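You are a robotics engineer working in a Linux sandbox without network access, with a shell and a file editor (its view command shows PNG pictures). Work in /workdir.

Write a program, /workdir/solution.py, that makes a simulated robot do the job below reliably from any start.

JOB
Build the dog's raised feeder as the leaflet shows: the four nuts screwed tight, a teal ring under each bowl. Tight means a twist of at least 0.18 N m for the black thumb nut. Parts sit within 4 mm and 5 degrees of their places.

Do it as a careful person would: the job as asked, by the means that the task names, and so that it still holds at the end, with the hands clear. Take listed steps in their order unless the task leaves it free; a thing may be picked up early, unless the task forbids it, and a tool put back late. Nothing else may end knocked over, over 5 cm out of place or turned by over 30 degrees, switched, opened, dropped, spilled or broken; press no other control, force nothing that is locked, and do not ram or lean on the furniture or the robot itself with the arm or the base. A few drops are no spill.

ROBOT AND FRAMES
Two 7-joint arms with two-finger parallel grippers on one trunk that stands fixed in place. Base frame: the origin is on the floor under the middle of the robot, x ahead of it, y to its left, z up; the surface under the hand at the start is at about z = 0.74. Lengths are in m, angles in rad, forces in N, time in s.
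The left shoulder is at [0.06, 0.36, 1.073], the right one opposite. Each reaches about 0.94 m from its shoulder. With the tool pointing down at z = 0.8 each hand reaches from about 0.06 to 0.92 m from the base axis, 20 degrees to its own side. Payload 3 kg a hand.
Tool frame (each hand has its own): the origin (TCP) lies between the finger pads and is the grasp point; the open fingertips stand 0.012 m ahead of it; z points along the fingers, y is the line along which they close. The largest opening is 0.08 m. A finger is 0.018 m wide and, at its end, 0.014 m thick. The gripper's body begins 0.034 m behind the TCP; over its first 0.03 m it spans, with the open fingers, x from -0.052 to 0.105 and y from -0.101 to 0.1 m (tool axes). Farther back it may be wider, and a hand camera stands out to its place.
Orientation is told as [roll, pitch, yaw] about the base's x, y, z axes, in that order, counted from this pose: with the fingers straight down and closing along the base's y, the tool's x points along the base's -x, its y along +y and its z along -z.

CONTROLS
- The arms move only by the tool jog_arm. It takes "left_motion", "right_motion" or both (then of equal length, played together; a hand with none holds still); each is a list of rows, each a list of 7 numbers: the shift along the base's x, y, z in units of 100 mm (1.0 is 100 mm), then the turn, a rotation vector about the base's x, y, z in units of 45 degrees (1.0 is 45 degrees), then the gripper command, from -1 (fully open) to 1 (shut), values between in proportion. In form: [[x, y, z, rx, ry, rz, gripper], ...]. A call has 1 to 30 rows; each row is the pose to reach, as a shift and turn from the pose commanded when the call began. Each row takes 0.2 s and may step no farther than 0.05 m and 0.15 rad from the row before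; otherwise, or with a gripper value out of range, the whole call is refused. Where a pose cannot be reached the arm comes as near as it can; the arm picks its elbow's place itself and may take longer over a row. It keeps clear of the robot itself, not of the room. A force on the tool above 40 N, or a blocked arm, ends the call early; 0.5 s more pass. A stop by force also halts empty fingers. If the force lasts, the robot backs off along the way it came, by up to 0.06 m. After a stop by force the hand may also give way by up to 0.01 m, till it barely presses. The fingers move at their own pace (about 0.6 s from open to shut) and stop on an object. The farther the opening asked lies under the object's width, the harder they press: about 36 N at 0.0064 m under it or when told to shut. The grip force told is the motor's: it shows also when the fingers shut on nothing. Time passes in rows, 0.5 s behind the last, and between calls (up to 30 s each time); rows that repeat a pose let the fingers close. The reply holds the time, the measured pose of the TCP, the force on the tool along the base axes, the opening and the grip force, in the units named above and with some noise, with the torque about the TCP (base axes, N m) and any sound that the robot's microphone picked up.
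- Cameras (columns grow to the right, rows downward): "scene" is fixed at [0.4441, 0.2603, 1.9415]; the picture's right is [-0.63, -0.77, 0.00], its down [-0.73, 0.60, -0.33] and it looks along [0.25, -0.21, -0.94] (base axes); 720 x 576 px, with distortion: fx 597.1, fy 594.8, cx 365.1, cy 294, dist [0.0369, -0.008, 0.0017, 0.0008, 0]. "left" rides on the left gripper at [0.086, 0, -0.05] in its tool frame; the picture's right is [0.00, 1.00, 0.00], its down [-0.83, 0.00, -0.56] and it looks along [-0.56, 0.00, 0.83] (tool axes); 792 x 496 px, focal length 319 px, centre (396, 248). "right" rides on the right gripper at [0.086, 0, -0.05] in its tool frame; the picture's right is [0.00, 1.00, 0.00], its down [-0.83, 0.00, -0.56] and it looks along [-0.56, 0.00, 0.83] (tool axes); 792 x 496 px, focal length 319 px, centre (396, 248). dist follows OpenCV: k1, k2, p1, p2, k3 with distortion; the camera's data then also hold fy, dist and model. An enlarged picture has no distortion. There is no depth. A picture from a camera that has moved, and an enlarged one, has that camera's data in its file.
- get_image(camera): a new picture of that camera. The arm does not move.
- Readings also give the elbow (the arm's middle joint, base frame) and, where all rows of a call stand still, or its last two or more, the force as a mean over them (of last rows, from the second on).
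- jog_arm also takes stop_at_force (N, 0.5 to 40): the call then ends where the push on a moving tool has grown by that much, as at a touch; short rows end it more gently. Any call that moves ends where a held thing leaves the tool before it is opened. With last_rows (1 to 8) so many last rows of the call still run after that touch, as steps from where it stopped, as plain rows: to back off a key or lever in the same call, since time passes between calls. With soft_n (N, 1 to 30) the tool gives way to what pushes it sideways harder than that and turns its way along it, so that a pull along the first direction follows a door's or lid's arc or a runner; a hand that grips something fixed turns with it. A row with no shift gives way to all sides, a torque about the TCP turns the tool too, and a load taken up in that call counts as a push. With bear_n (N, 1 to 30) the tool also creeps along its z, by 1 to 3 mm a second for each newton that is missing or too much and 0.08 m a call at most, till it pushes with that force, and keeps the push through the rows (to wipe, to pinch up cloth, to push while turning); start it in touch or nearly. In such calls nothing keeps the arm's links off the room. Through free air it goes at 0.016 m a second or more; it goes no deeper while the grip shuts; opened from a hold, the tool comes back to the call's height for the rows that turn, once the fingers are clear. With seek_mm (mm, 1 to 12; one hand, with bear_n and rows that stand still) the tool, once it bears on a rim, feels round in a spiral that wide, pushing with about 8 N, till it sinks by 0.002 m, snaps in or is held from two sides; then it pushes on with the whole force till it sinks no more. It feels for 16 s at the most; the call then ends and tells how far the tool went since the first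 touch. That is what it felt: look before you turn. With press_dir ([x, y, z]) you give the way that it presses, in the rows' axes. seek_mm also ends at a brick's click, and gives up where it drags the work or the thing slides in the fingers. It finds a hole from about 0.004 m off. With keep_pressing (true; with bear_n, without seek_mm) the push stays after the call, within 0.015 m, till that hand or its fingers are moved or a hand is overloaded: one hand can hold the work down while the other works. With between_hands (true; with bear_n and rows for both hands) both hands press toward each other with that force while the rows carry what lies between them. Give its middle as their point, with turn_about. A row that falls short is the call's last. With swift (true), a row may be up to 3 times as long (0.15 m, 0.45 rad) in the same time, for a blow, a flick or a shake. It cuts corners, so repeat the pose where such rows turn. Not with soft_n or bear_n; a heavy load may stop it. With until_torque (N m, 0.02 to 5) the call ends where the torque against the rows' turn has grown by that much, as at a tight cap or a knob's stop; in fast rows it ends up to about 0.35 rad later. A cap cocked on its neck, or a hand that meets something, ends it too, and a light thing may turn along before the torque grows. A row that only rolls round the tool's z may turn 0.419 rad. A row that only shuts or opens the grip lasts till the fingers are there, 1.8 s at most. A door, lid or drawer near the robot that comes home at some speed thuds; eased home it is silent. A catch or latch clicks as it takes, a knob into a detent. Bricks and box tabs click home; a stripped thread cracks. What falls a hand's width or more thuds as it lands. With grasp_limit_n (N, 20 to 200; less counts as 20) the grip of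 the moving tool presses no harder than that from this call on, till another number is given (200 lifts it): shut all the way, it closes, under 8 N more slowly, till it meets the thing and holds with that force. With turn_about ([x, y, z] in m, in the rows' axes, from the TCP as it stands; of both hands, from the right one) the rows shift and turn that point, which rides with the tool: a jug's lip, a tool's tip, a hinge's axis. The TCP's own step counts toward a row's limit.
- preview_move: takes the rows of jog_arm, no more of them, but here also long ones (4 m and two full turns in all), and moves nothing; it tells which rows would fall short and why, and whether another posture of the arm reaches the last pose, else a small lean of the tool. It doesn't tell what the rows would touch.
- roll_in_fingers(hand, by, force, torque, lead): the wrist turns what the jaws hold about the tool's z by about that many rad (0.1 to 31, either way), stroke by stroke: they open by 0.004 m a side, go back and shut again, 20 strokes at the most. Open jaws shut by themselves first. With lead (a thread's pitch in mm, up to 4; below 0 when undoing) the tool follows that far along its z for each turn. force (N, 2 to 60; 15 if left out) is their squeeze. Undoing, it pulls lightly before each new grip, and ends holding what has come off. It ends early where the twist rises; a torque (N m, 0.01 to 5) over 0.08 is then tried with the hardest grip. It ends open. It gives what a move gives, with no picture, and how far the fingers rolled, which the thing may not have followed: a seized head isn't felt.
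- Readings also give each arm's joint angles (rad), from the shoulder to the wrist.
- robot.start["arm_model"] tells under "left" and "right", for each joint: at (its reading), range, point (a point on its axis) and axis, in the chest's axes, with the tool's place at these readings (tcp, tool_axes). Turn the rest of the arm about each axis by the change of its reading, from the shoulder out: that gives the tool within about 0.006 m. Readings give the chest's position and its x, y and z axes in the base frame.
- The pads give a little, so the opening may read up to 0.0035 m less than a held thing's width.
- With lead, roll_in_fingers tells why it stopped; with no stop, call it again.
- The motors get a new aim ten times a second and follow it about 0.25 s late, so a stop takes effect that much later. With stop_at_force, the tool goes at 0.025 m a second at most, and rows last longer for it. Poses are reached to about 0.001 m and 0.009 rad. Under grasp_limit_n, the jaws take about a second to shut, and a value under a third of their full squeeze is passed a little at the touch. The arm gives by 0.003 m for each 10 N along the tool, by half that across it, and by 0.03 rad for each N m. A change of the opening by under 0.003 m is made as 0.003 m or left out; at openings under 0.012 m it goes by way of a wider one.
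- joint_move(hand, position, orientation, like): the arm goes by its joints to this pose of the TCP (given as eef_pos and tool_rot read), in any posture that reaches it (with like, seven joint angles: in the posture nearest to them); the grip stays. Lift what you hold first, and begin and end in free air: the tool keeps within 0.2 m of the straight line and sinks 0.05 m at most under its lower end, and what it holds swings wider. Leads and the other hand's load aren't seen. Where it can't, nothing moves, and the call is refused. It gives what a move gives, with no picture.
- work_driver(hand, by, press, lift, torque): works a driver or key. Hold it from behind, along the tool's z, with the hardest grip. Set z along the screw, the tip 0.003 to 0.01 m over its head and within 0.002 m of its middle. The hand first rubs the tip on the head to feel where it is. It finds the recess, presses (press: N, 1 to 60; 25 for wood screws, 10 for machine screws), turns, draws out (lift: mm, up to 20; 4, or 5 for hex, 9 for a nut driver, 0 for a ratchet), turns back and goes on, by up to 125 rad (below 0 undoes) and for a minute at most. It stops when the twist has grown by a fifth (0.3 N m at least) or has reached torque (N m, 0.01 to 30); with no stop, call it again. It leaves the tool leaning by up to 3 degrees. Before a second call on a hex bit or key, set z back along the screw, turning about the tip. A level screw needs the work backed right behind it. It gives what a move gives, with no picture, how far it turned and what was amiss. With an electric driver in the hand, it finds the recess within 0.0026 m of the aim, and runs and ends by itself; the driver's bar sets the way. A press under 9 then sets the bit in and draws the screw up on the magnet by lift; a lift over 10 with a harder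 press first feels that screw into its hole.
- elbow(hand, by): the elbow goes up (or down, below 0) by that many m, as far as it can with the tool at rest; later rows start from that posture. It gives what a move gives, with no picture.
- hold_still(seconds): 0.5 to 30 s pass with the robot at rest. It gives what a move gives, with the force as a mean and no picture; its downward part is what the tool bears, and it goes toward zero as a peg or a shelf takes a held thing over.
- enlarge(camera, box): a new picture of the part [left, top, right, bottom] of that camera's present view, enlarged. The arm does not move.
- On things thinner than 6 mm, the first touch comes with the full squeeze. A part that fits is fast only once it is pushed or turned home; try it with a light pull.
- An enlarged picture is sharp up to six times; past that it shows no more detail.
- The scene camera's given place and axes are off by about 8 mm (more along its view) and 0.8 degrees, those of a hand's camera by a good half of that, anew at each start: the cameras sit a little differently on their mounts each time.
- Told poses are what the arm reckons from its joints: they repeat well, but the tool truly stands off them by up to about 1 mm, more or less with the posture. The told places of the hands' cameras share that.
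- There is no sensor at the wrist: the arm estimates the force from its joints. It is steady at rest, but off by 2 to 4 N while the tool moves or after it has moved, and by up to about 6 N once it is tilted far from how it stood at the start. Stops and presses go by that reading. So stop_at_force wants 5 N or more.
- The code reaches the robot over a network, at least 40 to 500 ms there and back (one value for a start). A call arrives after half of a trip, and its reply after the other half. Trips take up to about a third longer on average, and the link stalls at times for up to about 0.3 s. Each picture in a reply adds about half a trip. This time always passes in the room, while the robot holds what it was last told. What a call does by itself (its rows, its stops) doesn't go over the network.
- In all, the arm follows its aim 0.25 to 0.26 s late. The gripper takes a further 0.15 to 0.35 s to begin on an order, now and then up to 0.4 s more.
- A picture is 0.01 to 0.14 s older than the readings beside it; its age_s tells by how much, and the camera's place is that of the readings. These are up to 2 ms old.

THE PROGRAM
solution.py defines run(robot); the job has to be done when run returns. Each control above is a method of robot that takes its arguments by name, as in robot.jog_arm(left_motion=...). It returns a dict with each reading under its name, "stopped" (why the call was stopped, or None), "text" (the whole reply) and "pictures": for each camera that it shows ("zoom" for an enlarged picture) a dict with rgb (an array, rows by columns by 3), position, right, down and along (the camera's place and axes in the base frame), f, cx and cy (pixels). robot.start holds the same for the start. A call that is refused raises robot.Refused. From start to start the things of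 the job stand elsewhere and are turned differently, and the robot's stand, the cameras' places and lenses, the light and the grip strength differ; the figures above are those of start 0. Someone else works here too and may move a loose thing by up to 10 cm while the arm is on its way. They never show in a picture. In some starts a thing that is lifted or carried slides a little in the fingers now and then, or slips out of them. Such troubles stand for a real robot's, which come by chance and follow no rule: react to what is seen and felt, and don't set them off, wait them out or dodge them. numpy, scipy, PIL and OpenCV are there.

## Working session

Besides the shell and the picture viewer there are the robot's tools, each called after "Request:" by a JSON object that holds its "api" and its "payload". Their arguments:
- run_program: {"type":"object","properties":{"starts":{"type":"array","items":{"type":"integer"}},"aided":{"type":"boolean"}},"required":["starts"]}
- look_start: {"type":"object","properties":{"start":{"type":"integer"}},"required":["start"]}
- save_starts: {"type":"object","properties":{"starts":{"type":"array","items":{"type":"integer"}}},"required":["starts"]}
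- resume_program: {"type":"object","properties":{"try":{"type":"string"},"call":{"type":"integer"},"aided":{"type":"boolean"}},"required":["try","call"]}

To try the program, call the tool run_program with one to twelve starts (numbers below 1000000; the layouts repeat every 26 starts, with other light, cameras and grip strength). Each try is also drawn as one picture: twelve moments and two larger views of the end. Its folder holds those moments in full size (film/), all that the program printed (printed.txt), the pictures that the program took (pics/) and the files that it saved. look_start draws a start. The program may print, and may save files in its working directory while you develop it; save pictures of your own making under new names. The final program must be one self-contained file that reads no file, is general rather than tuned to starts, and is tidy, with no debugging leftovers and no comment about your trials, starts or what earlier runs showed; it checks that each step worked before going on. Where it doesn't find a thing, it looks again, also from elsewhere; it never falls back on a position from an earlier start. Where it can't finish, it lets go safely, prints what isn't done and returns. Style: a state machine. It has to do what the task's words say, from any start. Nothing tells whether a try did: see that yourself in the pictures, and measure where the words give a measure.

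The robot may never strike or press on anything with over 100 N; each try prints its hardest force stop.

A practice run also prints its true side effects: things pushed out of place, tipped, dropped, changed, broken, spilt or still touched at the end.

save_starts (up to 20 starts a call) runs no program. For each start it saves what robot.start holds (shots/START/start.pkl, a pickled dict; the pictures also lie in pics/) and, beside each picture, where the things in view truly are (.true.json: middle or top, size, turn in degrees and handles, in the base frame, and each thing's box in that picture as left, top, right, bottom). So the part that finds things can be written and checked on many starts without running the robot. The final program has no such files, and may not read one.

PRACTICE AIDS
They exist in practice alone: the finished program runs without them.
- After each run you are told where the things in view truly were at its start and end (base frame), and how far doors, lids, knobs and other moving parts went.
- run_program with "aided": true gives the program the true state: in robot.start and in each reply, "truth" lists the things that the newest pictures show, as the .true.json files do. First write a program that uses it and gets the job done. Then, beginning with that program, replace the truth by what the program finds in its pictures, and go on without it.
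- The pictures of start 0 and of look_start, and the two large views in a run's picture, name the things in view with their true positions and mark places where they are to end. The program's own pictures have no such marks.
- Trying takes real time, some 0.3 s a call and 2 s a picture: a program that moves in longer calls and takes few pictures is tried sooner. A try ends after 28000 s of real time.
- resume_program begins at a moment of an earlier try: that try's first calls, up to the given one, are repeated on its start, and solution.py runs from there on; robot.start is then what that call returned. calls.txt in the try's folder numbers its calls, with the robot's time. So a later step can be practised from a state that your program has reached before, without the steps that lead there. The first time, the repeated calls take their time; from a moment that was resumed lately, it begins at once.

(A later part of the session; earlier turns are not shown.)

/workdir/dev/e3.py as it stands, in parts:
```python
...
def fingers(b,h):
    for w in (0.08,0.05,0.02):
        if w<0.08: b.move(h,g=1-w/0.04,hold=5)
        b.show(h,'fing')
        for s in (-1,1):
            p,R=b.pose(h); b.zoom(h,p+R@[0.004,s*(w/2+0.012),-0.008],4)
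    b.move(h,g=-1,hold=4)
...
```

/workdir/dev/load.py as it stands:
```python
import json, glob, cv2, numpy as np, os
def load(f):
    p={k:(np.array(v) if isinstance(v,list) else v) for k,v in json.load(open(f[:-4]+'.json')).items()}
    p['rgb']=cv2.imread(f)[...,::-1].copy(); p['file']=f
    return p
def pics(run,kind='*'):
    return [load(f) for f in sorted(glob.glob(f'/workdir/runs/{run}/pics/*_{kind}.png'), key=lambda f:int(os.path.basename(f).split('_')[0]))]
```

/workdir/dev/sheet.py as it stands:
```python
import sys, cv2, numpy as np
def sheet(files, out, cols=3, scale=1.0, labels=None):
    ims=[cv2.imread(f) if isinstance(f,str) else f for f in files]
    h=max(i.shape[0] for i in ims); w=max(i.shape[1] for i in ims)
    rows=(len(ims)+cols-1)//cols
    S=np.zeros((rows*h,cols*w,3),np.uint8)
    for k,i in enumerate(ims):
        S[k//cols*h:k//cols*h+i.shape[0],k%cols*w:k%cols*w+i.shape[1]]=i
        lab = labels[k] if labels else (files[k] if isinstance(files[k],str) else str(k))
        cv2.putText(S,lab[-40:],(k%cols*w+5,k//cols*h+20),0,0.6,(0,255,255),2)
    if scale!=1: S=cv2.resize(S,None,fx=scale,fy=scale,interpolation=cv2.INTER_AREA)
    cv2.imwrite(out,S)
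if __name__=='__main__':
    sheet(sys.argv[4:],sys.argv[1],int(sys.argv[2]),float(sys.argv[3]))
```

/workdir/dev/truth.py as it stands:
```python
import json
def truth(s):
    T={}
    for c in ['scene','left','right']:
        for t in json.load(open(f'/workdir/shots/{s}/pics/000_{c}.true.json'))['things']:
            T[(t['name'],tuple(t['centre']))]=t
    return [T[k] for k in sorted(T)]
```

Request:
{"api": "run_program", "payload": {"starts": [0,1,7], "aided": true}}

```text
start 0: the program ran to its end; ended at 17 s after 14 calls; force stops 0; side effects: none; picture: runs/012_start0/film.png
truly, at the start (base frame, m): feeder base middle [0.765, 0.085, 0.8], turned -90.0 degrees; feeder top middle [0.763, 0.483, 0.767], turned 0.0 degrees; white leg middle [0.903, 0.35, 0.783], turned -180.0 degrees; white leg middle [0.911, 0.233, 0.775], turned 175.0 degrees; white leg middle [0.708, 0.343, 0.783], turned -98.0 degrees; white leg middle [0.554, 0.305, 0.775], turned -89.0 degrees; teal ring middle [0.605, -0.254, 0.755], turned 96.0 degrees; small steel bowl middle [0.846, -0.197, 0.772], turned -1.0 degrees; teal ring middle [0.646, -0.444, 0.754], turned -67.0 degrees; small steel bowl middle [0.851, -0.407, 0.772], turned 162.0 degrees; black thumb nut middle [0.566, 0.234, 0.75], turned 178.0 degrees; black thumb nut middle [0.621, 0.142, 0.75], turned 121.0 degrees; black thumb nut middle [0.794, 0.352, 0.758], turned -176.0 degrees; black thumb nut middle [0.631, 0.226, 0.75], turned 25.0 degrees; grey bowl board middle [0.745, -0.275, 0.744], turned -90.0 degrees
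truly, at the end (base frame, m): feeder base middle [0.765, 0.085, 0.8], turned -90.0 degrees; feeder top middle [0.763, 0.483, 0.767], turned 0.0 degrees; white leg middle [0.903, 0.35, 0.783], turned -180.0 degrees; white leg middle [0.911, 0.233, 0.775], turned 175.0 degrees; white leg middle [0.708, 0.343, 0.783], turned -98.0 degrees; white leg middle [0.554, 0.305, 0.775], turned -89.0 degrees; teal ring middle [0.605, -0.254, 0.755], turned 96.0 degrees; small steel bowl middle [0.846, -0.197, 0.772], turned -1.0 degrees; teal ring middle [0.646, -0.444, 0.754], turned -67.0 degrees; small steel bowl middle [0.851, -0.407, 0.772], turned 162.0 degrees; black thumb nut middle [0.566, 0.234, 0.75], turned 178.0 degrees; black thumb nut middle [0.621, 0.142, 0.75], turned 121.0 degrees; black thumb nut middle [0.794, 0.352, 0.758], turned -176.0 degrees; black thumb nut middle [0.631, 0.226, 0.75], turned 25.0 degrees; grey bowl board middle [0.745, -0.275, 0.744], turned -90.0 degrees; grey parts board middle [0.763, 0.435, 0.751], turned 0.0 degrees
q t 4.8 right [0.5503, -0.1997, 1.0502] [0.0, -0.874, 1.573] F [-1.0, 1.3, 2.5] T -0.05 w 0.08 0.1 q [ 0.1 -0.1 -0.   2.3  1.   1.1 -2.1]
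q t 5.6 left [0.5499, 0.12, 0.9798] [-0.002, 0.0, -0.004] F [-0.2, -0.2, 0.7] T -0.12 w 0.08 0.0 q [ 0.3  0.1  0.2  2.2 -0.   0.8  0.5]
q t 9.3 left [0.5505, 0.1204, 0.9801] [-0.002, 0.0, -1.571] F [-1.0, -0.9, 0.2] T 0.02 w 0.08 0.2 q [ 0.2  0.1  0.2  2.2 -0.   0.9 -1.1]
q t 13.0 left [0.5499, 0.1193, 0.9802] [0.007, 0.002, 3.138] F [0.0, 0.9, 0.1] T -0.13 w 0.08 0.0 q [ 0.1  0.1  0.3  2.2 -0.   0.8 -2.7]
q t 17.0 left [0.55, 0.1205, 0.9798] [-0.012, -0.874, -1.558] F [-1.5, 0.2, 1.3] T -0.1 w 0.08 0.1 q [-0.   0.1  0.3  2.3  1.2  0.9 -2.2]

start 1: the program ran to its end; ended at 64 s after 44 calls; force stops 0; side effects: none; picture: runs/012_start1/film.png
truly, at the start (base frame, m): feeder base middle [0.765, 0.085, 0.8], turned -90.0 degrees; feeder top middle [0.763, 0.483, 0.767], turned 0.0 degrees; white leg middle [0.903, 0.35, 0.783], turned 180.0 degrees; white leg middle [0.858, 0.315, 0.783], turned 180.0 degrees; white leg middle [0.813, 0.35, 0.783], turned 180.0 degrees; white leg middle [0.74, 0.353, 0.783], turned -178.0 degrees; teal ring middle [0.65, -0.215, 0.755], turned 96.0 degrees; small steel bowl middle [0.872, -0.199, 0.772], turned 95.0 degrees; teal ring middle [0.622, -0.456, 0.753], turned -44.0 degrees; small steel bowl middle [0.821, -0.355, 0.772], turned 96.0 degrees; black thumb nut middle [0.622, 0.249, 0.75], turned -106.0 degrees; black thumb nut middle [0.556, 0.09, 0.75], turned -70.0 degrees; black thumb nut middle [0.608, 0.177, 0.75], turned -161.0 degrees; black thumb nut middle [0.593, 0.347, 0.758], turned 40.0 degrees; grey bowl board middle [0.736, -0.285, 0.744], turned -84.0 degrees; grey parts board middle [0.763, 0.435, 0.751], turned 0.0 degrees
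truly, at the end (base frame, m): feeder base middle [0.769, 0.096, 0.8], turned -87.0 degrees; feeder top middle [0.763, 0.483, 0.767], turned 0.0 degrees; white leg middle [0.903, 0.35, 0.783], turned 180.0 degrees; white leg middle [0.858, 0.315, 0.783], turned 180.0 degrees; white leg middle [0.813, 0.35, 0.783], turned 180.0 degrees; white leg middle [0.74, 0.353, 0.783], turned -178.0 degrees; teal ring middle [0.65, -0.215, 0.755], turned 96.0 degrees; small steel bowl middle [0.871, -0.202, 0.772], turned 96.0 degrees; teal ring middle [0.622, -0.456, 0.753], turned -44.0 degrees; small steel bowl middle [0.821, -0.355, 0.772], turned 96.0 degrees; black thumb nut middle [0.622, 0.249, 0.75], turned -106.0 degrees; black thumb nut middle [0.556, 0.09, 0.75], turned -70.0 degrees; black thumb nut middle [0.608, 0.177, 0.75], turned -161.0 degrees; black thumb nut middle [0.593, 0.347, 0.758], turned 40.0 degrees; grey bowl board middle [0.736, -0.285, 0.744], turned -84.0 degrees; raised feeder leaflet middle [1.102, 0.044, 0.873], turned -92.0 degrees
    small steel bowl [0.872, -0.199, 0.772] yaw 95.0 tilt 0
== tilt 12.6 depth 16
at t 8.3 right [0.8191, -0.1983, 0.7805] [-0.223, 0.005, 1.571] F [-0.4, 0.3, 0.3] T -0.14 w 0.0441 0.1
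grip t 10.7 right [0.8189, -0.1987, 0.7804] [-0.225, 0.003, 1.569] F [-1.0, -0.9, 0.6] T -0.19 w 0.004 30.1
    small steel bowl [0.87, -0.198, 0.773] yaw 96.0 tilt 0
up t 13.0 right [0.818, -0.1994, 0.8402] [-0.215, -0.002, 1.57] F [-1.4, 0.9, -2.3] T -0.04 w 0.004 30.3
    small steel bowl [0.869, -0.199, 0.832] yaw 96.0 tilt 1
back t 17.3 right [0.8183, -0.1938, 0.84] [-0.213, -0.005, 1.585] F [-0.7, 1.0, -1.7] T -0.15 w 0.004 30.0
    small steel bowl [0.869, -0.194, 0.832] yaw 96.0 tilt 6
    small steel bowl [0.871, -0.2, 0.772] yaw 95.0 tilt 0
== tilt 20 depth 14
at t 28.7 right [0.8177, -0.1997, 0.7838] [-0.351, -0.002, 1.567] F [-1.6, 1.3, -0.5] T -0.11 w 0.0439 0.1
grip t 31.2 right [0.8173, -0.1997, 0.7831] [-0.349, -0.001, 1.567] F [-0.9, 1.8, -1.9] T -0.06 w 0.0038 29.8
    small steel bowl [0.87, -0.199, 0.778] yaw 96.0 tilt 7
up t 33.5 right [0.817, -0.2002, 0.8426] [-0.349, -0.001, 1.576] F [-1.1, 0.6, -2.1] T -0.04 w 0.0038 29.7
    small steel bowl [0.87, -0.199, 0.838] yaw 97.0 tilt 7
back t 37.0 right [0.8168, -0.1989, 0.8434] [-0.347, 0.0, 1.574] F [-1.3, 1.8, -0.1] T -0.13 w 0.0038 30.0
    small steel bowl [0.869, -0.199, 0.837] yaw 96.0 tilt 7
    small steel bowl [0.872, -0.201, 0.772] yaw 96.0 tilt 0
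== tilt 25 depth 10
at t 47.5 right [0.8165, -0.2008, 0.7879] [-0.44, 0.0, 1.578] F [-0.6, 0.2, -0.3] T -0.09 w 0.0439 0.1
grip t 49.8 right [0.8162, -0.2011, 0.7867] [-0.44, 0.0, 1.578] F [-0.5, 0.3, -1.4] T -0.21 w 0.004 29.9
    small steel bowl [0.871, -0.199, 0.782] yaw 98.0 tilt 10
up t 52.3 right [0.8171, -0.2013, 0.8477] [-0.438, 0.0, 1.569] F [0.1, 0.6, -0.5] T -0.08 w 0.004 29.9
    small steel bowl [0.872, -0.199, 0.842] yaw 98.0 tilt 10
back t 56.0 right [0.8171, -0.2002, 0.8464] [-0.433, -0.004, 1.569] F [-1.2, 0.2, -0.4] T -0.13 w 0.004 30.0
    small steel bowl [0.871, -0.199, 0.841] yaw 98.0 tilt 10
    small steel bowl [0.871, -0.202, 0.772] yaw 96.0 tilt 0

start 7: the program ran to its end; ended at 21 s after 14 calls; force stops 0; side effects: none; picture: runs/012_start7/film.png
truly, at the start (base frame, m): feeder base middle [0.765, 0.085, 0.8], turned -90.0 degrees; feeder top middle [0.763, 0.483, 0.767], turned 0.0 degrees; white leg middle [0.903, 0.35, 0.783], turned -180.0 degrees; white leg middle [0.554, 0.251, 0.775], turned -102.0 degrees; white leg middle [0.813, 0.35, 0.783], turned 180.0 degrees; white leg middle [0.623, 0.21, 0.775], turned -148.0 degrees; teal ring middle [0.661, -0.201, 0.755], turned 89.0 degrees; small steel bowl middle [0.843, -0.192, 0.772], turned -2.0 degrees; teal ring middle [0.605, -0.404, 0.754], turned -38.0 degrees; small steel bowl middle [0.804, -0.431, 0.772], turned -108.0 degrees; black thumb nut middle [0.632, 0.267, 0.75], turned 78.0 degrees; black thumb nut middle [0.554, 0.187, 0.75], turned -16.0 degrees; black thumb nut middle [0.639, 0.118, 0.75], turned 89.0 degrees; black thumb nut middle [0.59, 0.126, 0.75], turned -128.0 degrees; grey bowl board middle [0.738, -0.281, 0.744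], turned -91.0 degrees; grey parts board middle [0.763, 0.435, 0.751], turned 0.0 degrees
truly, at the end (base frame, m): feeder base middle [0.765, 0.085, 0.8], turned -90.0 degrees; feeder top middle [0.763, 0.483, 0.767], turned 0.0 degrees; white leg middle [0.903, 0.35, 0.783], turned -180.0 degrees; white leg middle [0.554, 0.251, 0.775], turned -102.0 degrees; white leg middle [0.813, 0.35, 0.783], turned 180.0 degrees; white leg middle [0.623, 0.21, 0.775], turned -148.0 degrees; teal ring middle [0.661, -0.201, 0.755], turned 89.0 degrees; small steel bowl middle [0.843, -0.192, 0.772], turned -2.0 degrees; teal ring middle [0.605, -0.404, 0.754], turned -38.0 degrees; small steel bowl middle [0.804, -0.431, 0.772], turned -108.0 degrees; black thumb nut middle [0.554, 0.187, 0.75], turned -16.0 degrees; black thumb nut middle [0.639, 0.118, 0.75], turned 89.0 degrees; black thumb nut middle [0.59, 0.126, 0.75], turned -128.0 degrees; grey bowl board middle [0.738, -0.281, 0.744], turned -91.0 degrees; grey parts board middle [0.763, 0.435, 0.751], turned 0.0 degrees
q t 5.5 right [0.5505, -0.2003, 1.0503] [0.0, -0.867, 1.573] F [-0.3, 1.0, -1.7] T -0.01 w 0.0801 0.0 q [ 0.4 -0.1 -0.3  2.3  1.   1.1 -2.1]
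q t 6.5 left [0.5506, 0.1197, 0.9797] [0.0, 0.0, 0.0] F [-0.2, 0.1, -0.7] T -0.14 w 0.0801 0.0 q [ 0.2  0.1  0.2  2.2 -0.   0.8  0.5]
q t 11.0 left [0.55, 0.1204, 0.9809] [-0.004, 0.002, -1.569] F [-0.6, -0.2, -0.8] T 0.0 w 0.0801 0.1 q [ 0.2  0.1  0.3  2.2 -0.   0.9 -1.1]
q t 15.4 left [0.5499, 0.1198, 0.9796] [0.005, 0.0, 3.139] F [-0.6, 0.3, 0.5] T -0.03 w 0.0801 0.2 q [ 0.1  0.1  0.4  2.2 -0.1  0.8 -2.7]
q t 20.1 left [0.5503, 0.1203, 0.9801] [-0.002, -0.878, -1.569] F [0.2, 0.6, 0.4] T 0.11 w 0.0801 0.0 q [-0.1  0.1  0.4  2.3  1.2  0.9 -2.2]
```

```bash
cd /workdir/dev; cat > grip.py <<'E'
from load import *
from sheet import sheet
S,C=0.5632,0.8263
NOM=np.array([[0,1,0],[-C,0,-S],[-S,0,C]],float).T
def tool(p):
    R=np.c_[p['right'],p['down'],p['along']]@NOM.T; return p['position']-R@[0.086,0,-0.05],R
def proj(c,P):
    d=np.asarray(P,float)-c['position']; z=d@c['along']
    return np.stack([c['cx']+c['f']*(d@c['right'])/z,c['cy']+c['f']*(d@c['down'])/z],-1)
L=pics('012_start0','left')[1:]; Z=pics('012_start0','zoom'); out=[]
for k,(l,z) in enumerate(zip(L,Z)):
    t,R=tool(l); im=z['rgb'][...,::-1].copy()
    ax=0 if k%2==0 else 1
    for a in np.arange(-0.12,0.121,0.02):
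        for c in np.arange(-0.24,0.021,0.02):
            P=np.zeros(3); P[ax]=a; P[2]=c
            u=proj(z,t+R@P); cv2.circle(im,(int(u[0]),int(u[1])),2,(0,0,255) if abs(a)<1e-6 or abs(c+0.1)<1e-6 or abs(c)<1e-6 else (0,255,0),-1)
    out.append(im)
sheet(out,'s1.png',2,1.0)
E
python3 grip.py
```

```text
(no output)
```

View /workdir/dev/s1.png

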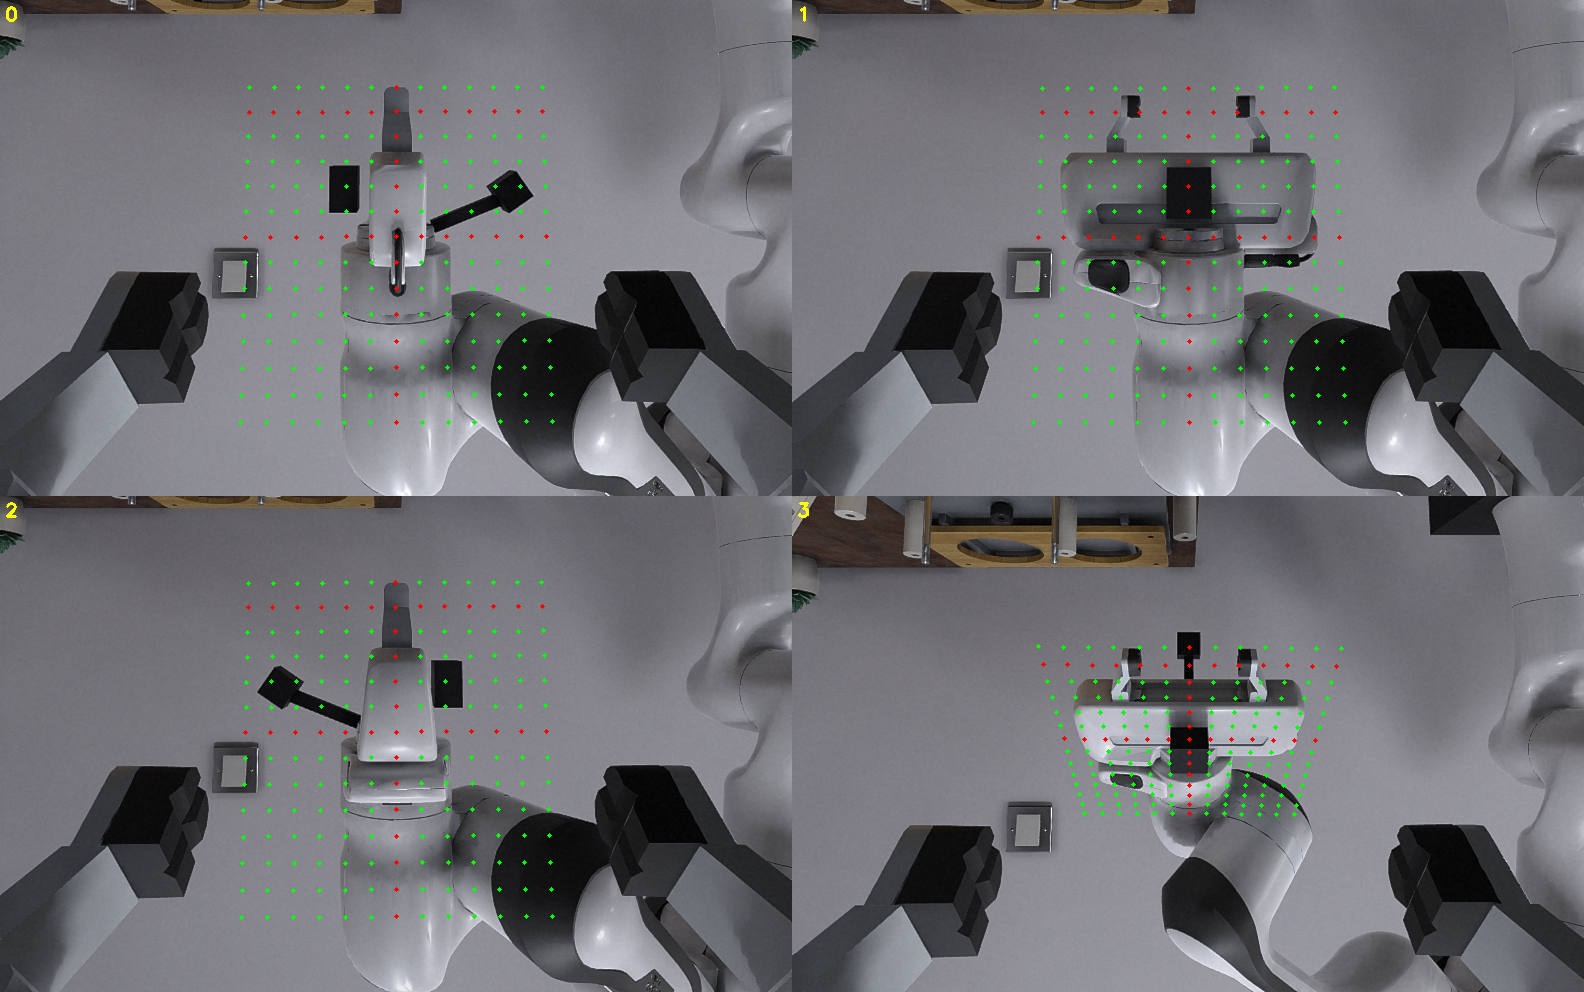

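```bash
cd /workdir/dev; python3 -c "
from load import *
from sheet import sheet
out=[]
for s,k in ((31,0),(31,1),(40,2),(40,3)):
    out.append(pics(f'011_start{s}','zoom')[k]['rgb'][...,::-1])
sheet(out,'s1.png',2,0.9)
"
```

```text
(no output)
```

View /workdir/dev/s1.png

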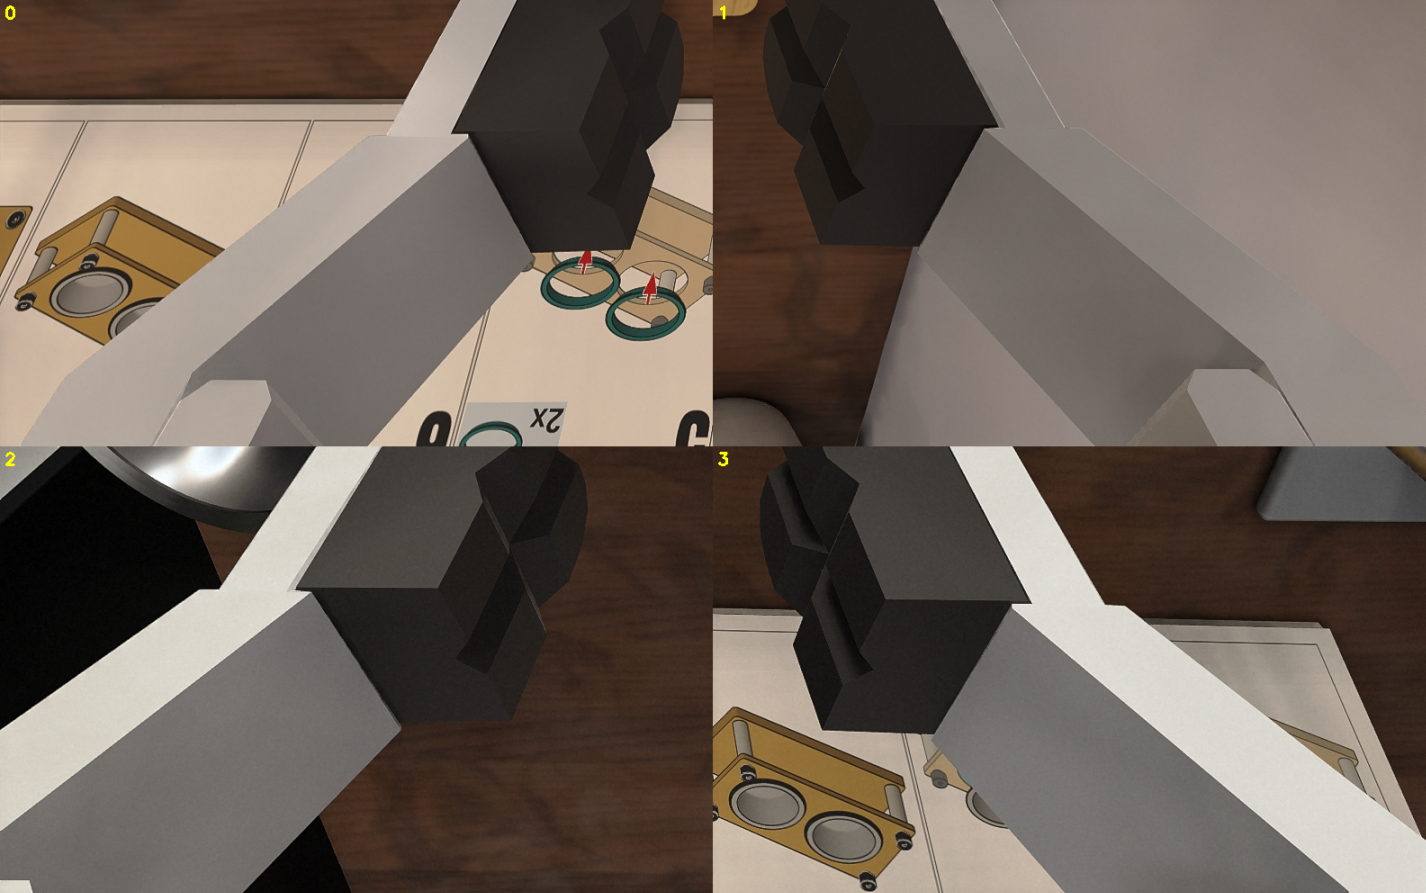

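```bash
cd /workdir/dev; ls ../runs/008_start1/pics/*zoom.png ../runs/006_start1/pics/*zoom.png | tr '\n' ' '; python3 -c "
from load import *
from sheet import sheet
Z=pics('008_start1','zoom'); Y=pics('006_start1','zoom')
print([(p['file'][-12:],p['f']) for p in Z+Y[12:]])
sheet([Z[0]['file'],Z[1]['file'],Y[12]['file'],Y[13]['file']],'s1.png',2,0.9)
"
```

```text
../runs/006_start1/pics/002_zoom.png ../runs/006_start1/pics/003_zoom.png ../runs/006_start1/pics/006_zoom.png ../runs/006_start1/pics/007_zoom.png ../runs/006_start1/pics/009_zoom.png ../runs/006_start1/pics/010_zoom.png ../runs/006_start1/pics/014_zoom.png ../runs/006_start1/pics/015_zoom.png ../runs/006_start1/pics/018_zoom.png ../runs/006_start1/pics/019_zoom.png ../runs/006_start1/pics/021_zoom.png ../runs/006_start1/pics/022_zoom.png ../runs/006_start1/pics/035_zoom.png ../runs/006_start1/pics/041_zoom.png ../runs/006_start1/pics/062_zoom.png ../runs/006_start1/pics/068_zoom.png ../runs/006_start1/pics/090_zoom.png ../runs/006_start1/pics/096_zoom.png ../runs/006_start1/pics/115_zoom.png ../runs/006_start1/pics/121_zoom.png ../runs/008_start1/pics/165_zoom.png ../runs/008_start1/pics/170_zoom.png ../runs/008_start1/pics/173_zoom.png ../runs/008_start1/pics/176_zoom.png ../runs/008_start1/pics/179_zoom.png ../runs/008_start1/pics/182_zoom.png ../runs/008_start1/pics/190_zoom.png ../runs/008_start1/pics/195_zoom.png ../runs/008_start1/pics/198_zoom.png ../runs/008_start1/pics/201_zoom.png ../runs/008_start1/pics/204_zoom.png ../runs/008_start1/pics/206_zoom.png [('165_zoom.png', 1274.7), ('170_zoom.png', 1274.7), ('173_zoom.png', 1274.7), ('176_zoom.png', 1274.7), ('179_zoom.png', 1274.7), ('182_zoom.png', 1274.7), ('190_zoom.png', 1274.7), ('195_zoom.png', 1274.7), ('198_zoom.png', 1274.7), ('201_zoom.png',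 1274.7), ('204_zoom.png', 1274.7), ('206_zoom.png', 1274.7), ('035_zoom.png', 637.4), ('041_zoom.png', 1274.7), ('062_zoom.png', 637.4), ('068_zoom.png', 1274.7), ('090_zoom.png', 637.4), ('096_zoom.png', 1274.7), ('115_zoom.png', 637.4), ('121_zoom.png', 1274.7)]
```

View /workdir/dev/s1.png

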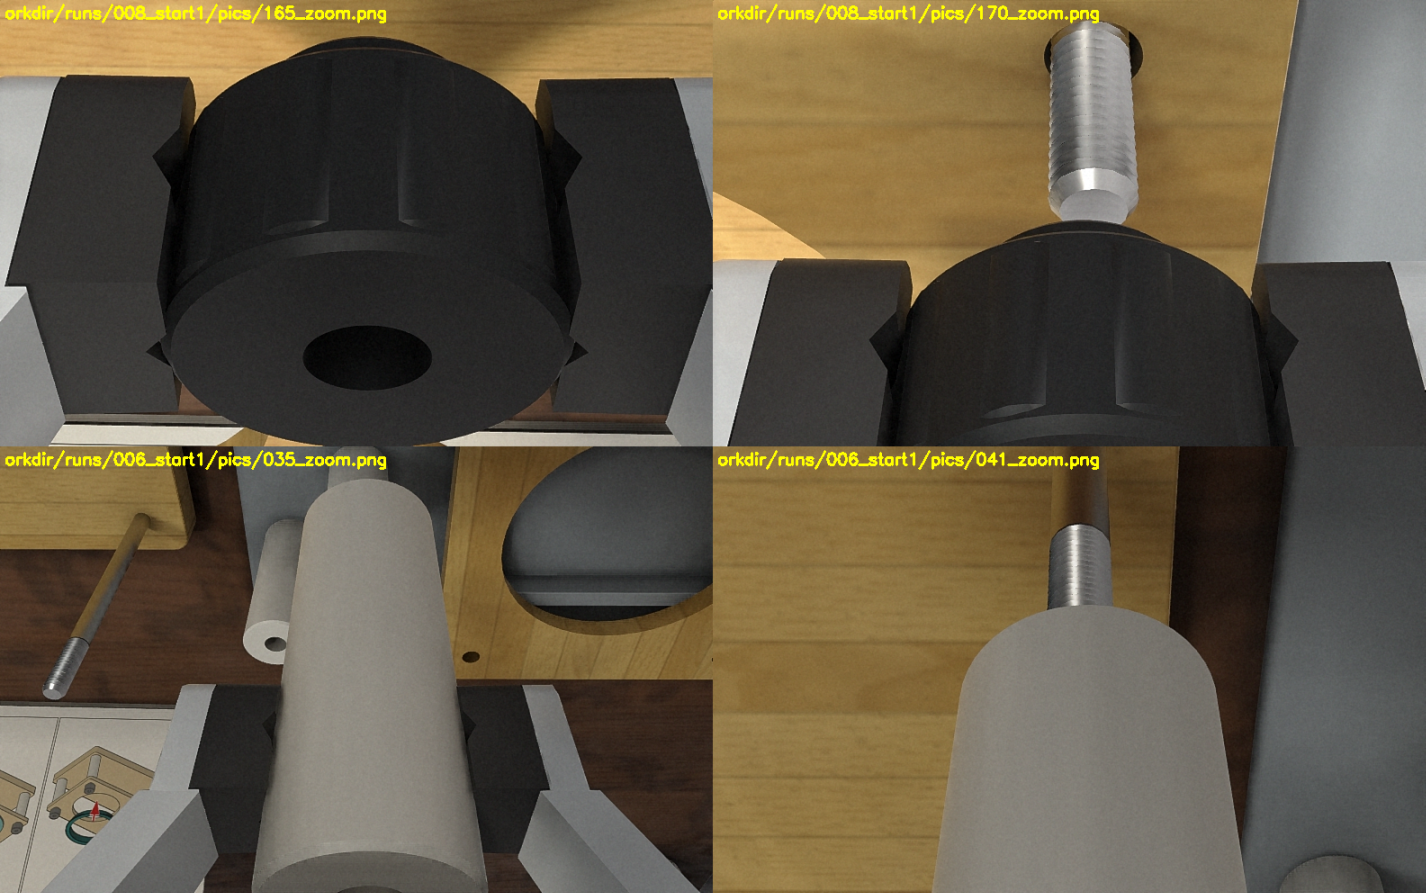

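```bash
cd /workdir/dev; cat > col.py <<'E'
from load import *
from truth import truth
from geo import proj
import collections
rows=collections.defaultdict(list)
for s in range(26):
    T=truth(s); B=[t for t in T if t['name']=='feeder base'][0]['centre']
    for h in('left','right'):
        p=load(f'/workdir/shots/{s}/pics/000_{h}.png'); L=np.log(cv2.GaussianBlur(p['rgb'].astype(np.float32),(0,0),1)+4)
        F=np.stack([L[...,0]-L[...,1],L[...,2]-L[...,1],L.mean(2)],-1)
        def at(P):
            u,v=proj(p,np.array(P))
            if 5<u<787 and 5<v<335: return F[int(v),int(u)]
        S,C=0.5632,0.8263
        R=np.c_[p['right'],p['down'],p['along']]@np.array([[0,1,0],[-C,0,-S],[-S,0,C]]); t=p['position']-R@[0.086,0,-0.05]
        q=[proj(p,t+R@[0,sg*0.053,-0.014]) for sg in(-1,1)]
        n=np.mean([F[int(v),int(u)] for u,v in q],0); rows['finger'].append(n)
        def add(k,P):
            f=at(P)
            if f is not None: rows[k].append(f-[n[0],n[1],0])
        for t in T:
            c=np.array(t['centre'])
            if t['name']=='white leg': add('leg',c)
            if t['name']=='black thumb nut': add('nut',c+[-0.008,0,0.005])
            if t['name']=='teal ring': add('ring',c+[0.062,0,0.003])
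            if t['name']=='feeder base': add('base',c+[-0.03,0,-0.04]);add('base',c+[-0.03,-0.1,-0.04])
            if t['name']=='feeder top': add('plate',c+[0,0,0.005])
        add('table',[0.6,B[1]-0.13,0.74]); add('table far',[0.9,B[1]-0.02,0.74]);add('board',[0.72,B[1]+0.28,0.748]); add('board',[0.76,B[1]-0.23,0.748])
for k,v in rows.items():
    v=np.array(v); print(k,len(v),*[np.round(np.percentile(v[:,i],[3,25,50,75,97]),2) for i in range(3)])
E
python3 col.py
```

```text
finger 52 [-0.05 -0.01  0.01  0.04  0.08] [-0.06 -0.02  0.    0.03  0.09] [4.36 4.75 4.92 5.04 5.18]
nut 135 [-0.02 -0.    0.01  0.03  0.33] [-0.21 -0.03 -0.    0.01  0.04] [3.1  3.79 4.02 4.13 4.49]
base 102 [0.07 0.23 0.24 0.25 0.27] [-0.57 -0.53 -0.51 -0.48 -0.09] [4.6  4.86 4.97 5.05 5.19]
plate 22 [0.18 0.2  0.21 0.22 0.23] [-0.57 -0.53 -0.51 -0.48 -0.44] [4.53 4.72 4.82 4.91 5.03]
ring 77 [-1.04 -0.93 -0.89 -0.82 -0.42] [-0.04 -0.02 -0.01 -0.    0.02] [3.88 4.31 4.52 4.64 4.83]
leg 72 [-0.01  0.02  0.04  0.05  0.1 ] [-0.11 -0.08 -0.07 -0.06 -0.02] [4.84 5.04 5.17 5.33 5.5 ]
table 52 [0.29 0.32 0.35 0.37 0.39] [-0.34 -0.31 -0.29 -0.28 -0.24] [4.03 4.33 4.42 4.5  4.69]
board 76 [-0.04 -0.02 -0.01  0.01  0.13] [-0.13 -0.02 -0.    0.01  0.04] [3.97 4.65 4.83 4.94 5.13]
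table far 21 [0.33 0.35 0.36 0.37 0.4 ] [-0.37 -0.34 -0.31 -0.28 -0.26] [3.86 4.05 4.15 4.27 4.34]
```

```bash
mkdir -p /workdir/dev/src; cd /workdir/dev/src; cat > a_geo.py <<'E'
"""Builds the dog's raised feeder: legs, top, nuts, rings and bowls."""
import itertools
from dataclasses import dataclass, field

import cv2
import numpy as np
from numpy.linalg import inv, norm
from scipy.spatial.transform import Rotation

MM = 0.001
DEG = np.pi / 180
X, Y, Z = np.eye(3)
HANDS = ("left", "right")


# ---------------------------------------------------------------- poses (4 x 4)

def frame(place=(0, 0, 0), axes=np.eye(3)):
    """A pose, or a stack of poses if the arguments are stacks."""
    place, axes = np.asarray(place, float), np.asarray(axes, float)
    pose = np.zeros(np.broadcast_shapes(place.shape[:-1], axes.shape[:-2]) + (4, 4))
    pose[..., :3, :3], pose[..., :3, 3], pose[..., 3, 3] = axes, place, 1
    return pose


def turn(axis, angle=1.0):
    return frame(axes=Rotation.from_rotvec(np.multiply.outer(angle, axis)).as_matrix())


def carry(pose, points):
    """Points of a pose's own frame, in the frame that the pose is given in."""
    return points @ pose[..., :3, :3].swapaxes(-1, -2) + pose[..., None, :3, 3]


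def at(pose):
    return pose[..., :3, 3]


def shifted(pose, by):
    return frame(by) @ pose


def turn_between(a, b):
    return Rotation.from_matrix(b[:3, :3] @ a[:3, :3].T).as_rotvec()


def heading(pose):
    return np.arctan2(pose[1, 0], pose[0, 0])


def lean(pose):
    """Angle between a pose's z and the vertical."""
    return np.arccos(np.clip(pose[2, 2], -1, 1))


def unit(vectors):
    return vectors / (norm(vectors, axis=-1, keepdims=True) + 1e-12)


def grid(*axes):
    return np.stack(np.meshgrid(*axes, indexing="ij"), -1).reshape(-1, len(axes))


def span(low, high, step):
    return np.linspace(low, high, int(round((high - low) / step)) + 1)
E
cat > b_vision.py <<'E'


# ---------------------------------------------------------------- shapes

class Shape:
    """The edges of a rigid thing. Each edge point knows the two faces that meet there."""

    def __init__(self, colour=None, marks=((0, 0, 0),), spacing=2 * MM):
        self.colour, self.marks, self.spacing = colour, np.array(marks, float), spacing
        self.edges = np.zeros((0, 4, 3))
        self.barrels, self.lids = [], []

    def add(self, points, tangents, face, other_face):
        rows = np.stack(np.broadcast_arrays(points, tangents, face, other_face), 1)
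        self.edges = np.concatenate([self.edges, rows])
        return self

    def line(self, a, b, face, other_face):
        count = int(norm(b - a) / self.spacing) + 1
        steps = (np.arange(count)[:, None] + 0.5) / count
        return self.add(a + (b - a) * steps, unit(b - a), face, other_face)

    def rim(self, radius, z, side, up, middle=(0, 0)):
        """A circular edge; side is 1 round a barrel and -1 round a hole, up is 1 or -1."""
        count = max(int(2 * np.pi * radius / self.spacing), 16)
        angles = np.linspace(0, 2 * np.pi, count, endpoint=False)[:, None]
        out = np.cos(angles) * X + np.sin(angles) * Y
        return self.add([*middle, z] + radius * out, np.cross(Z, out), side * out, up * Z)

    def barrel(self, radius, low, high, middle=(0, 0)):
        """The two side outlines of a cylinder, which move with the eye."""
        count = int((high - low) / self.spacing) + 1
        self.barrels += [(*middle, z, radius) for z in np.linspace(low, high, count + 2)[1:-1]]
        return self

    def lid(self, inner, outer, z, middle=(0, 0)):
        """A flat ring that hides the edges behind it."""
        self.lids.append((np.array([*middle, z]), inner, outer))
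        return self

    def slab(self, half, low, high, corner=10 * MM):
        for out, along in ((X, Y), (-X, Y), (Y, X), (-Y, X)):
            middle, reach = out * [*half, 0], along * (along[:2] @ half - corner)
            for z, up in ((low, -Z), (high, Z)):
                self.line(middle - reach + z * Z, middle + reach + z * Z, out, up)
        return self

    def outline(self, eyes, stride=1):
        """For each eye: points, tangents, outward directions (zero on creases), visibility."""
        points, tangents, *faces = self.edges[::stride].transpose(1, 0, 2)
        sight = eyes[:, None] - points
        first, second = ((sight * face).sum(-1) > 0 for face in faces)
        columns = [np.broadcast_to(points, sight.shape), np.broadcast_to(tangents, sight.shape),
                   (first ^ second)[..., None] * (faces[0] + faces[1]), first | second]
        for side in (-1, 1) if self.barrels else ():
            barrels = np.array(self.barrels[::stride])
            flat = (eyes[:, None] - barrels[:, :3]) * [1, 1, 0]
            cos = barrels[:, 3:] / np.maximum(norm(flat, axis=-1, keepdims=True), barrels[:, 3:])
            out = cos * unit(flat) + side * np.sqrt(1 - cos ** 2) * np.cross(Z, unit(flat))
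            more = barrels[:, :3] + barrels[:, 3:] * out, 0 * out + Z, out, cos[..., 0] < 1
            columns = [np.concatenate(pair, 1) for pair in zip(columns, more)]
        points, seen = columns[0], columns[3]
        sight = eyes[:, None] - points
        for middle, inner, outer in self.lids:
            share = (middle[2] - points[..., 2]) / (sight[..., 2] + 1e-9)
            radius = norm(points + share[..., None] * sight - middle, axis=-1)
            seen &= ~((share > 1e-4) & (share < 1) & (radius > inner) & (radius < outer))
        return columns


# One finger, in mm from the middle of its pad: the corners, and the edges between them.
FINGER = MM * np.array([
    (8.8, 1.0, 9.75), (8.8, 13.0, 9.75), (8.8, 9.3, 9.7), (8.6, 9.3, -5.2), (8.7, 14.2, 8.4),
    (8.7, 14.3, -5.4), (8.8, 8.0, -5.5), (-8.8, 8.0, -5.5), (9.7, 15.3, -18.1), (8.8, 15.3, -5.3),
    (9.5, 21.0, -14.8), (-9.6, 11.5, -11.6), (-8.7, 0.0, -5.15), (-8.7, 8.0, -5.15)])
FINGER_EDGES = ((0, 1), (2, 3), (4, 5), (6, 7), (6, 8), (9, 10), (7, 11), (12, 13))
FINGER_BLOCKS = MM * np.array([
    [(x, y, z) for x in (-10, 10) for y, z in corners] for corners in (
        ((-1, 11), (15, 11), (-1, -6), (16, -6)),
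        ((7, -5), (16, -5), (16, -22), (27, -22)),
        ((12, -19), (28, -19), (12, -40), (30, -40)))])


def both_fingers(points, width):
    return [(points + width / 2 * Y) * [1, side, 1] for side in (-1, 1)]


def finger_shape(width):
    shape = Shape(spacing=0.8 * MM)
    for corners in both_fingers(FINGER, width):
        for a, b in FINGER_EDGES:
            shape.line(corners[a], corners[b], X, X)
    return shape


# ---------------------------------------------------------------- pictures

MOUNT = frame((0.086, 0, -0.05), np.c_[Y, -X, Z]) @ turn(X, -np.arctan2(0.5632, 0.8263))

# How much a pixel looks like a material: weights of red, blue, brightness, colourfulness and 1.
COLOURS = {"white": (0, 0, 1, -1.5, 0.1), "black": (0, 0, -1, -1.5, 0.25),
           "bamboo": (-2, -2, 0, 0, -0.24), "teal": (-1, 0, 0, 0, -0.3), "grey": (0, 0, 0, -2, 0.3)}


class View:
    """A hand camera's picture, with the camera's true pose and a mask of what is not hidden."""

    def __init__(self, picture, mount=MOUNT, cast=(0, 0)):
        axes = np.c_[picture["right"], picture["down"], picture["along"]]
        self.tool = frame(picture["position"], Rotation.from_matrix(axes).as_matrix()) @ inv(MOUNT)
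        self.eye = self.tool @ mount
        self.focal, self.centre = picture["f"], np.array([picture["cx"], picture["cy"]]) - 0.5
        self.log = np.log(cv2.GaussianBlur(picture["rgb"].astype(np.float32), (0, 0), 0.7) + 10)
        self.cast, self.maps = cast, {}
        self.clear = np.zeros(self.log.shape[:2], np.float32)
        self.clear[3:-3, 3:-3] = 1

    def project(self, points):
        local = (points - at(self.eye)) @ self.eye[:3, :3]
        return self.focal * local[..., :2] / np.maximum(local[..., 2:], MM) + self.centre

    def hide(self, points):
        hull = cv2.convexHull(np.clip(self.project(points), -9999, 9999).astype(np.int32))
        cv2.fillConvexPoly(self.clear, hull, 0)

    def tint(self):
        return self.log[..., [0, 2]] - self.log[..., 1:2] - np.float32(self.cast)

    def likeness(self, colour):
        if colour not in self.maps:
            tint, light = cv2.GaussianBlur(self.tint(), (0, 0), 0.7), self.log.mean(2)
            cues = np.dstack([tint, light - light.mean(), norm(tint, axis=2), 0 * light + 1])
            self.maps[colour] = cues @ np.float32(COLOURS[colour])
        return self.maps[colour]

    def trace(self, shape, poses, stride=1):
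        """The outline at each pose: points, pixels, outward normals, which are silhouette, seen."""
        eyes = carry(inv(poses), at(self.eye)[None])[:, 0]
        points, tangents, outward, seen = shape.outline(eyes, stride)
        place = carry(poses, points)
        pixels = self.project(place)
        along, out = (self.project(carry(poses, points + 0.1 * MM * way)) - pixels
                      for way in (tangents, outward))
        normals = unit(along[..., ::-1] * [1, -1])
        normals *= np.where((normals * out).sum(-1) < 0, -1, 1)[..., None]
        return place, pixels, normals, outward.any(-1), seen & (sample(self.clear, pixels) > 0.9)


def sample(image, pixels):
    flat = np.clip(pixels, -9, 9999).reshape(-1, 2).astype(np.float32)
    padded = np.pad(flat, ((0, 1024 - len(flat) % 1024), (0, 0))).reshape(-1, 1024, 2)
    values = cv2.remap(image, padded, None, cv2.INTER_LINEAR).reshape(-1, *image.shape[2:])
    return values[:len(flat)].reshape(pixels.shape[:-1] + image.shape[2:])


def contrast(view, colour, inside, outside, silhouette):
    """The change across an edge; it counts against a silhouette if it goes the wrong way."""
    change = norm(sample(view.log, inside) - sample(view.log, outside), axis=-1)
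    if colour is None:
        return change
    likeness = view.likeness(colour)
    drop = sample(likeness, inside) - sample(likeness, outside)
    return np.where(silhouette, np.minimum(change, 2 * drop), change)


def match(shape, poses, views, gap, stride=1):
    """How well (up to 1) the pictures show the shape at each pose, give or take the gap."""
    total, count = np.zeros(len(poses)), np.zeros(len(poses))
    for view, first in itertools.product(views, range(0, len(poses), 2000)):
        some = slice(first, first + 2000)
        place, pixels, normals, silhouette, seen = view.trace(shape, poses[some], stride)
        size = view.focal * gap / norm(place - at(view.eye), axis=-1, keepdims=True)
        step = normals * np.maximum(size, 1.2)
        change = contrast(view, shape.colour, pixels - step, pixels + step, silhouette)
        weight = seen * (np.where(silhouette, 1, 0.3) if shape.colour else 1)
        total[some] += (weight * np.tanh(change / 0.35)).sum(1)
        count[some] += weight.sum(1)
    return total / np.maximum(count + 2, 0.15 * len(shape.edges) / stride)


def find_edges(view, shape, pose, reach):
    """For each outline point in view: the offset (px) of the nearest clear edge, and its weight."""
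    traced = view.trace(shape, pose[None])
    place, pixels, normals, silhouette = (column[traced[-1]] for column in traced[:-1])
    scale = view.focal / ((place - at(view.eye)) @ view.eye[:3, 2])
    step = np.maximum(reach * scale, 2.5) / 10
    ticks = np.arange(-11, 12)
    line = pixels[:, None] + (normals * step[:, None])[:, None] * ticks[:, None]
    half = (normals * np.maximum(step, 0.7)[:, None])[:, None]
    aside = normals[:, None, ::-1] * [1, -1] * np.clip(0.4 * MM * scale, 0.7, 3)[:, None, None]
    strength = sum(contrast(view, shape.colour, line + k * aside - half, line + k * aside + half,
                            silhouette[:, None]) for k in (-1, 0, 1)) / 3
    before, here, after = strength[:, :-2], strength[:, 1:-1], strength[:, 2:]
    merit = np.tanh(here / 0.15) * np.exp(-(ticks[1:-1] / 12) ** 2) * (here >= np.maximum(before, after))
    best = np.arange(len(place)), merit.argmax(1)
    bend = np.minimum(before[best] - 2 * here[best] + after[best], -1e-6)
    offset = (best[1] - 10 + np.clip((before[best] - after[best]) / (2 * bend), -1, 1)) * step
    weight = np.clip(here[best] / 0.06 - 0.5, 0, 1) * (merit[best] > 0)
    return place, normals, offset, weight, 10 * step


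def fit(shape, pose, views, freedom, reaches, axes=np.eye(3)):
    """Moves the shape onto the edges in the pictures. Freedom says how far it may be expected to
    shift along and turn about the axes. Returns the pose and the share of its outline found."""
    ways = np.kron(np.eye(2), axes) * freedom
    moved, found = np.zeros(6), 0.0
    for reach in reaches:
        rows = []
        for view in views:
            place, normals, offset, weight, width = find_edges(view, shape, pose, reach)
            pushes = ways[:3].T[:, None] + np.cross(ways[3:].T[:, None], place - at(pose))
            slope = ((view.project(place + 1e-3 * pushes) - view.project(place)) * normals).sum(-1)
            rows.append(np.c_[1e3 * slope.T, offset, weight, width])
        rows = np.concatenate(rows)
        if len(rows) < 12:
            return pose, 0.0
        slope, (offset, weight, width) = rows[:, :6], rows[:, 6:].T
        change = np.zeros(6)
        for looseness in (0.6, 0.4, 0.3, 0.2, 0.2):
            noise = looseness * width
            trust = weight / (noise ** 2 + (offset - slope @ change) ** 2) / 4
            change = np.linalg.solve(slope.T @ (slope * trust[:, None]) + np.eye(6),
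                                     slope.T @ (trust * offset) - moved)
        moved += change
        found = np.mean(weight * (abs(offset - slope @ change) < 0.35 * width))
        twist = ways @ change
        pose = frame(at(pose) + twist[:3], turn(twist[3:])[:3, :3] @ pose[:3, :3])
    return pose, found


def find_mount(views, width, mount=None):
    """Where a hand's camera truly sits, from how it sees its own fingers."""
    shape, tool = finger_shape(width), views[0].tool
    for view in views:
        view.eye = tool @ MOUNT
    if mount is None:
        shifts = grid(span(-11, 11, 1), span(-11, 11, 1), span(-18, 18, 1.5)) * MM
        poses = tool @ frame(shifts @ MOUNT[:3, :3].T)
        pose = poses[match(shape, poses, views, 0.7 * MM, 4).argmax()]
    else:
        pose = tool @ MOUNT @ inv(mount)
    eye = tool @ MOUNT
    pose, found = fit(shape, pose, views, [8 * MM] * 3 + [0.5 * DEG] * 3,
                      MM * np.array([1.5, 1, 0.6, 0.4, 0.25, 0.25]))
    return inv(pose) @ eye, found
E
cd ..; cat > core.py <<'E'
import glob
exec(''.join(open(f).read() for f in sorted(glob.glob('/workdir/dev/src/[a-c]_*.py'))))
from load import load, pics
from sheet import sheet
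def draw(view,shape,pose,im=None,k=1,col=None):
    if im is None:
        im=np.clip(np.exp(view.log)-10,0,255).astype(np.uint8)[...,::-1].copy(); im=cv2.resize(im,None,fx=k,fy=k,interpolation=cv2.INTER_CUBIC)
    _,px,n,sil,seen=view.trace(shape,pose[None])
    for p,s in zip(px[seen],sil[seen]):
        cv2.circle(im,tuple((((p+.5)*k-.5)*16).astype(int)),16,col or ((0,0,255) if s else (0,255,0)),-1,cv2.LINE_AA,4)
    return im
def delta(m):
    d=inv(MOUNT)@m; return np.r_[at(d)*1e3,Rotation.from_matrix(d[:3,:3]).as_rotvec()/DEG]
E
cat > t_cal.py <<'E'
from core import *
import time
print(MOUNT.round(4))
for s in range(26):
    for h in HANDS:
        t=time.time(); v=View(load(f'/workdir/shots/{s}/pics/000_{h}.png')); m,f=find_mount([v],0.08)
        if s in (0,1,11) or f<0.75: print(s,h,delta(m).round(2),round(f,2),round(time.time()-t,1))
E
python3 t_cal.py
```

```text
[[ 0.     -0.8263 -0.5632  0.086 ]
 [ 1.      0.      0.      0.    ]
 [ 0.     -0.5632  0.8263 -0.05  ]
 [ 0.      0.      0.      1.    ]]
0 left [ 5.4  -2.16 -9.19 -0.13 -0.03 -0.29] 0.94 0.3
0 right [-2.01 -1.37 -2.36 -0.22  0.29 -0.05] 0.87 0.3
1 left [-1.    0.35  8.29 -0.    0.13 -0.17] 0.92 0.3
1 right [ 7.1   2.17 -9.68  0.26  0.08 -0.32] 0.93 0.3
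2 right [ 2.27  0.86 -4.83  0.07 -0.15  0.16] 0.73 0.3
11 left [-2.64 -0.2  -6.01  0.21  0.09  0.01] 0.87 0.3
11 right [ 4.19  1.13  2.53  0.01 -0.12 -0.03] 0.91 0.3
12 right [-1.31 -0.29 -4.47 -0.32  0.17  0.06] 0.63 0.3
16 left [-0.96 -1.76 -6.3  -0.18 -0.09 -0.32] 0.69 0.3
22 left [-1.02  1.17 -4.73 -0.21 -0.36  0.26] 0.73 0.3
23 right [ 5.04 -3.85  2.78  0.29 -0.06  0.22] 0.71 0.3
25 right [ 1.31 -2.18  3.64 -0.2   0.23  0.31] 0.69 0.3
```

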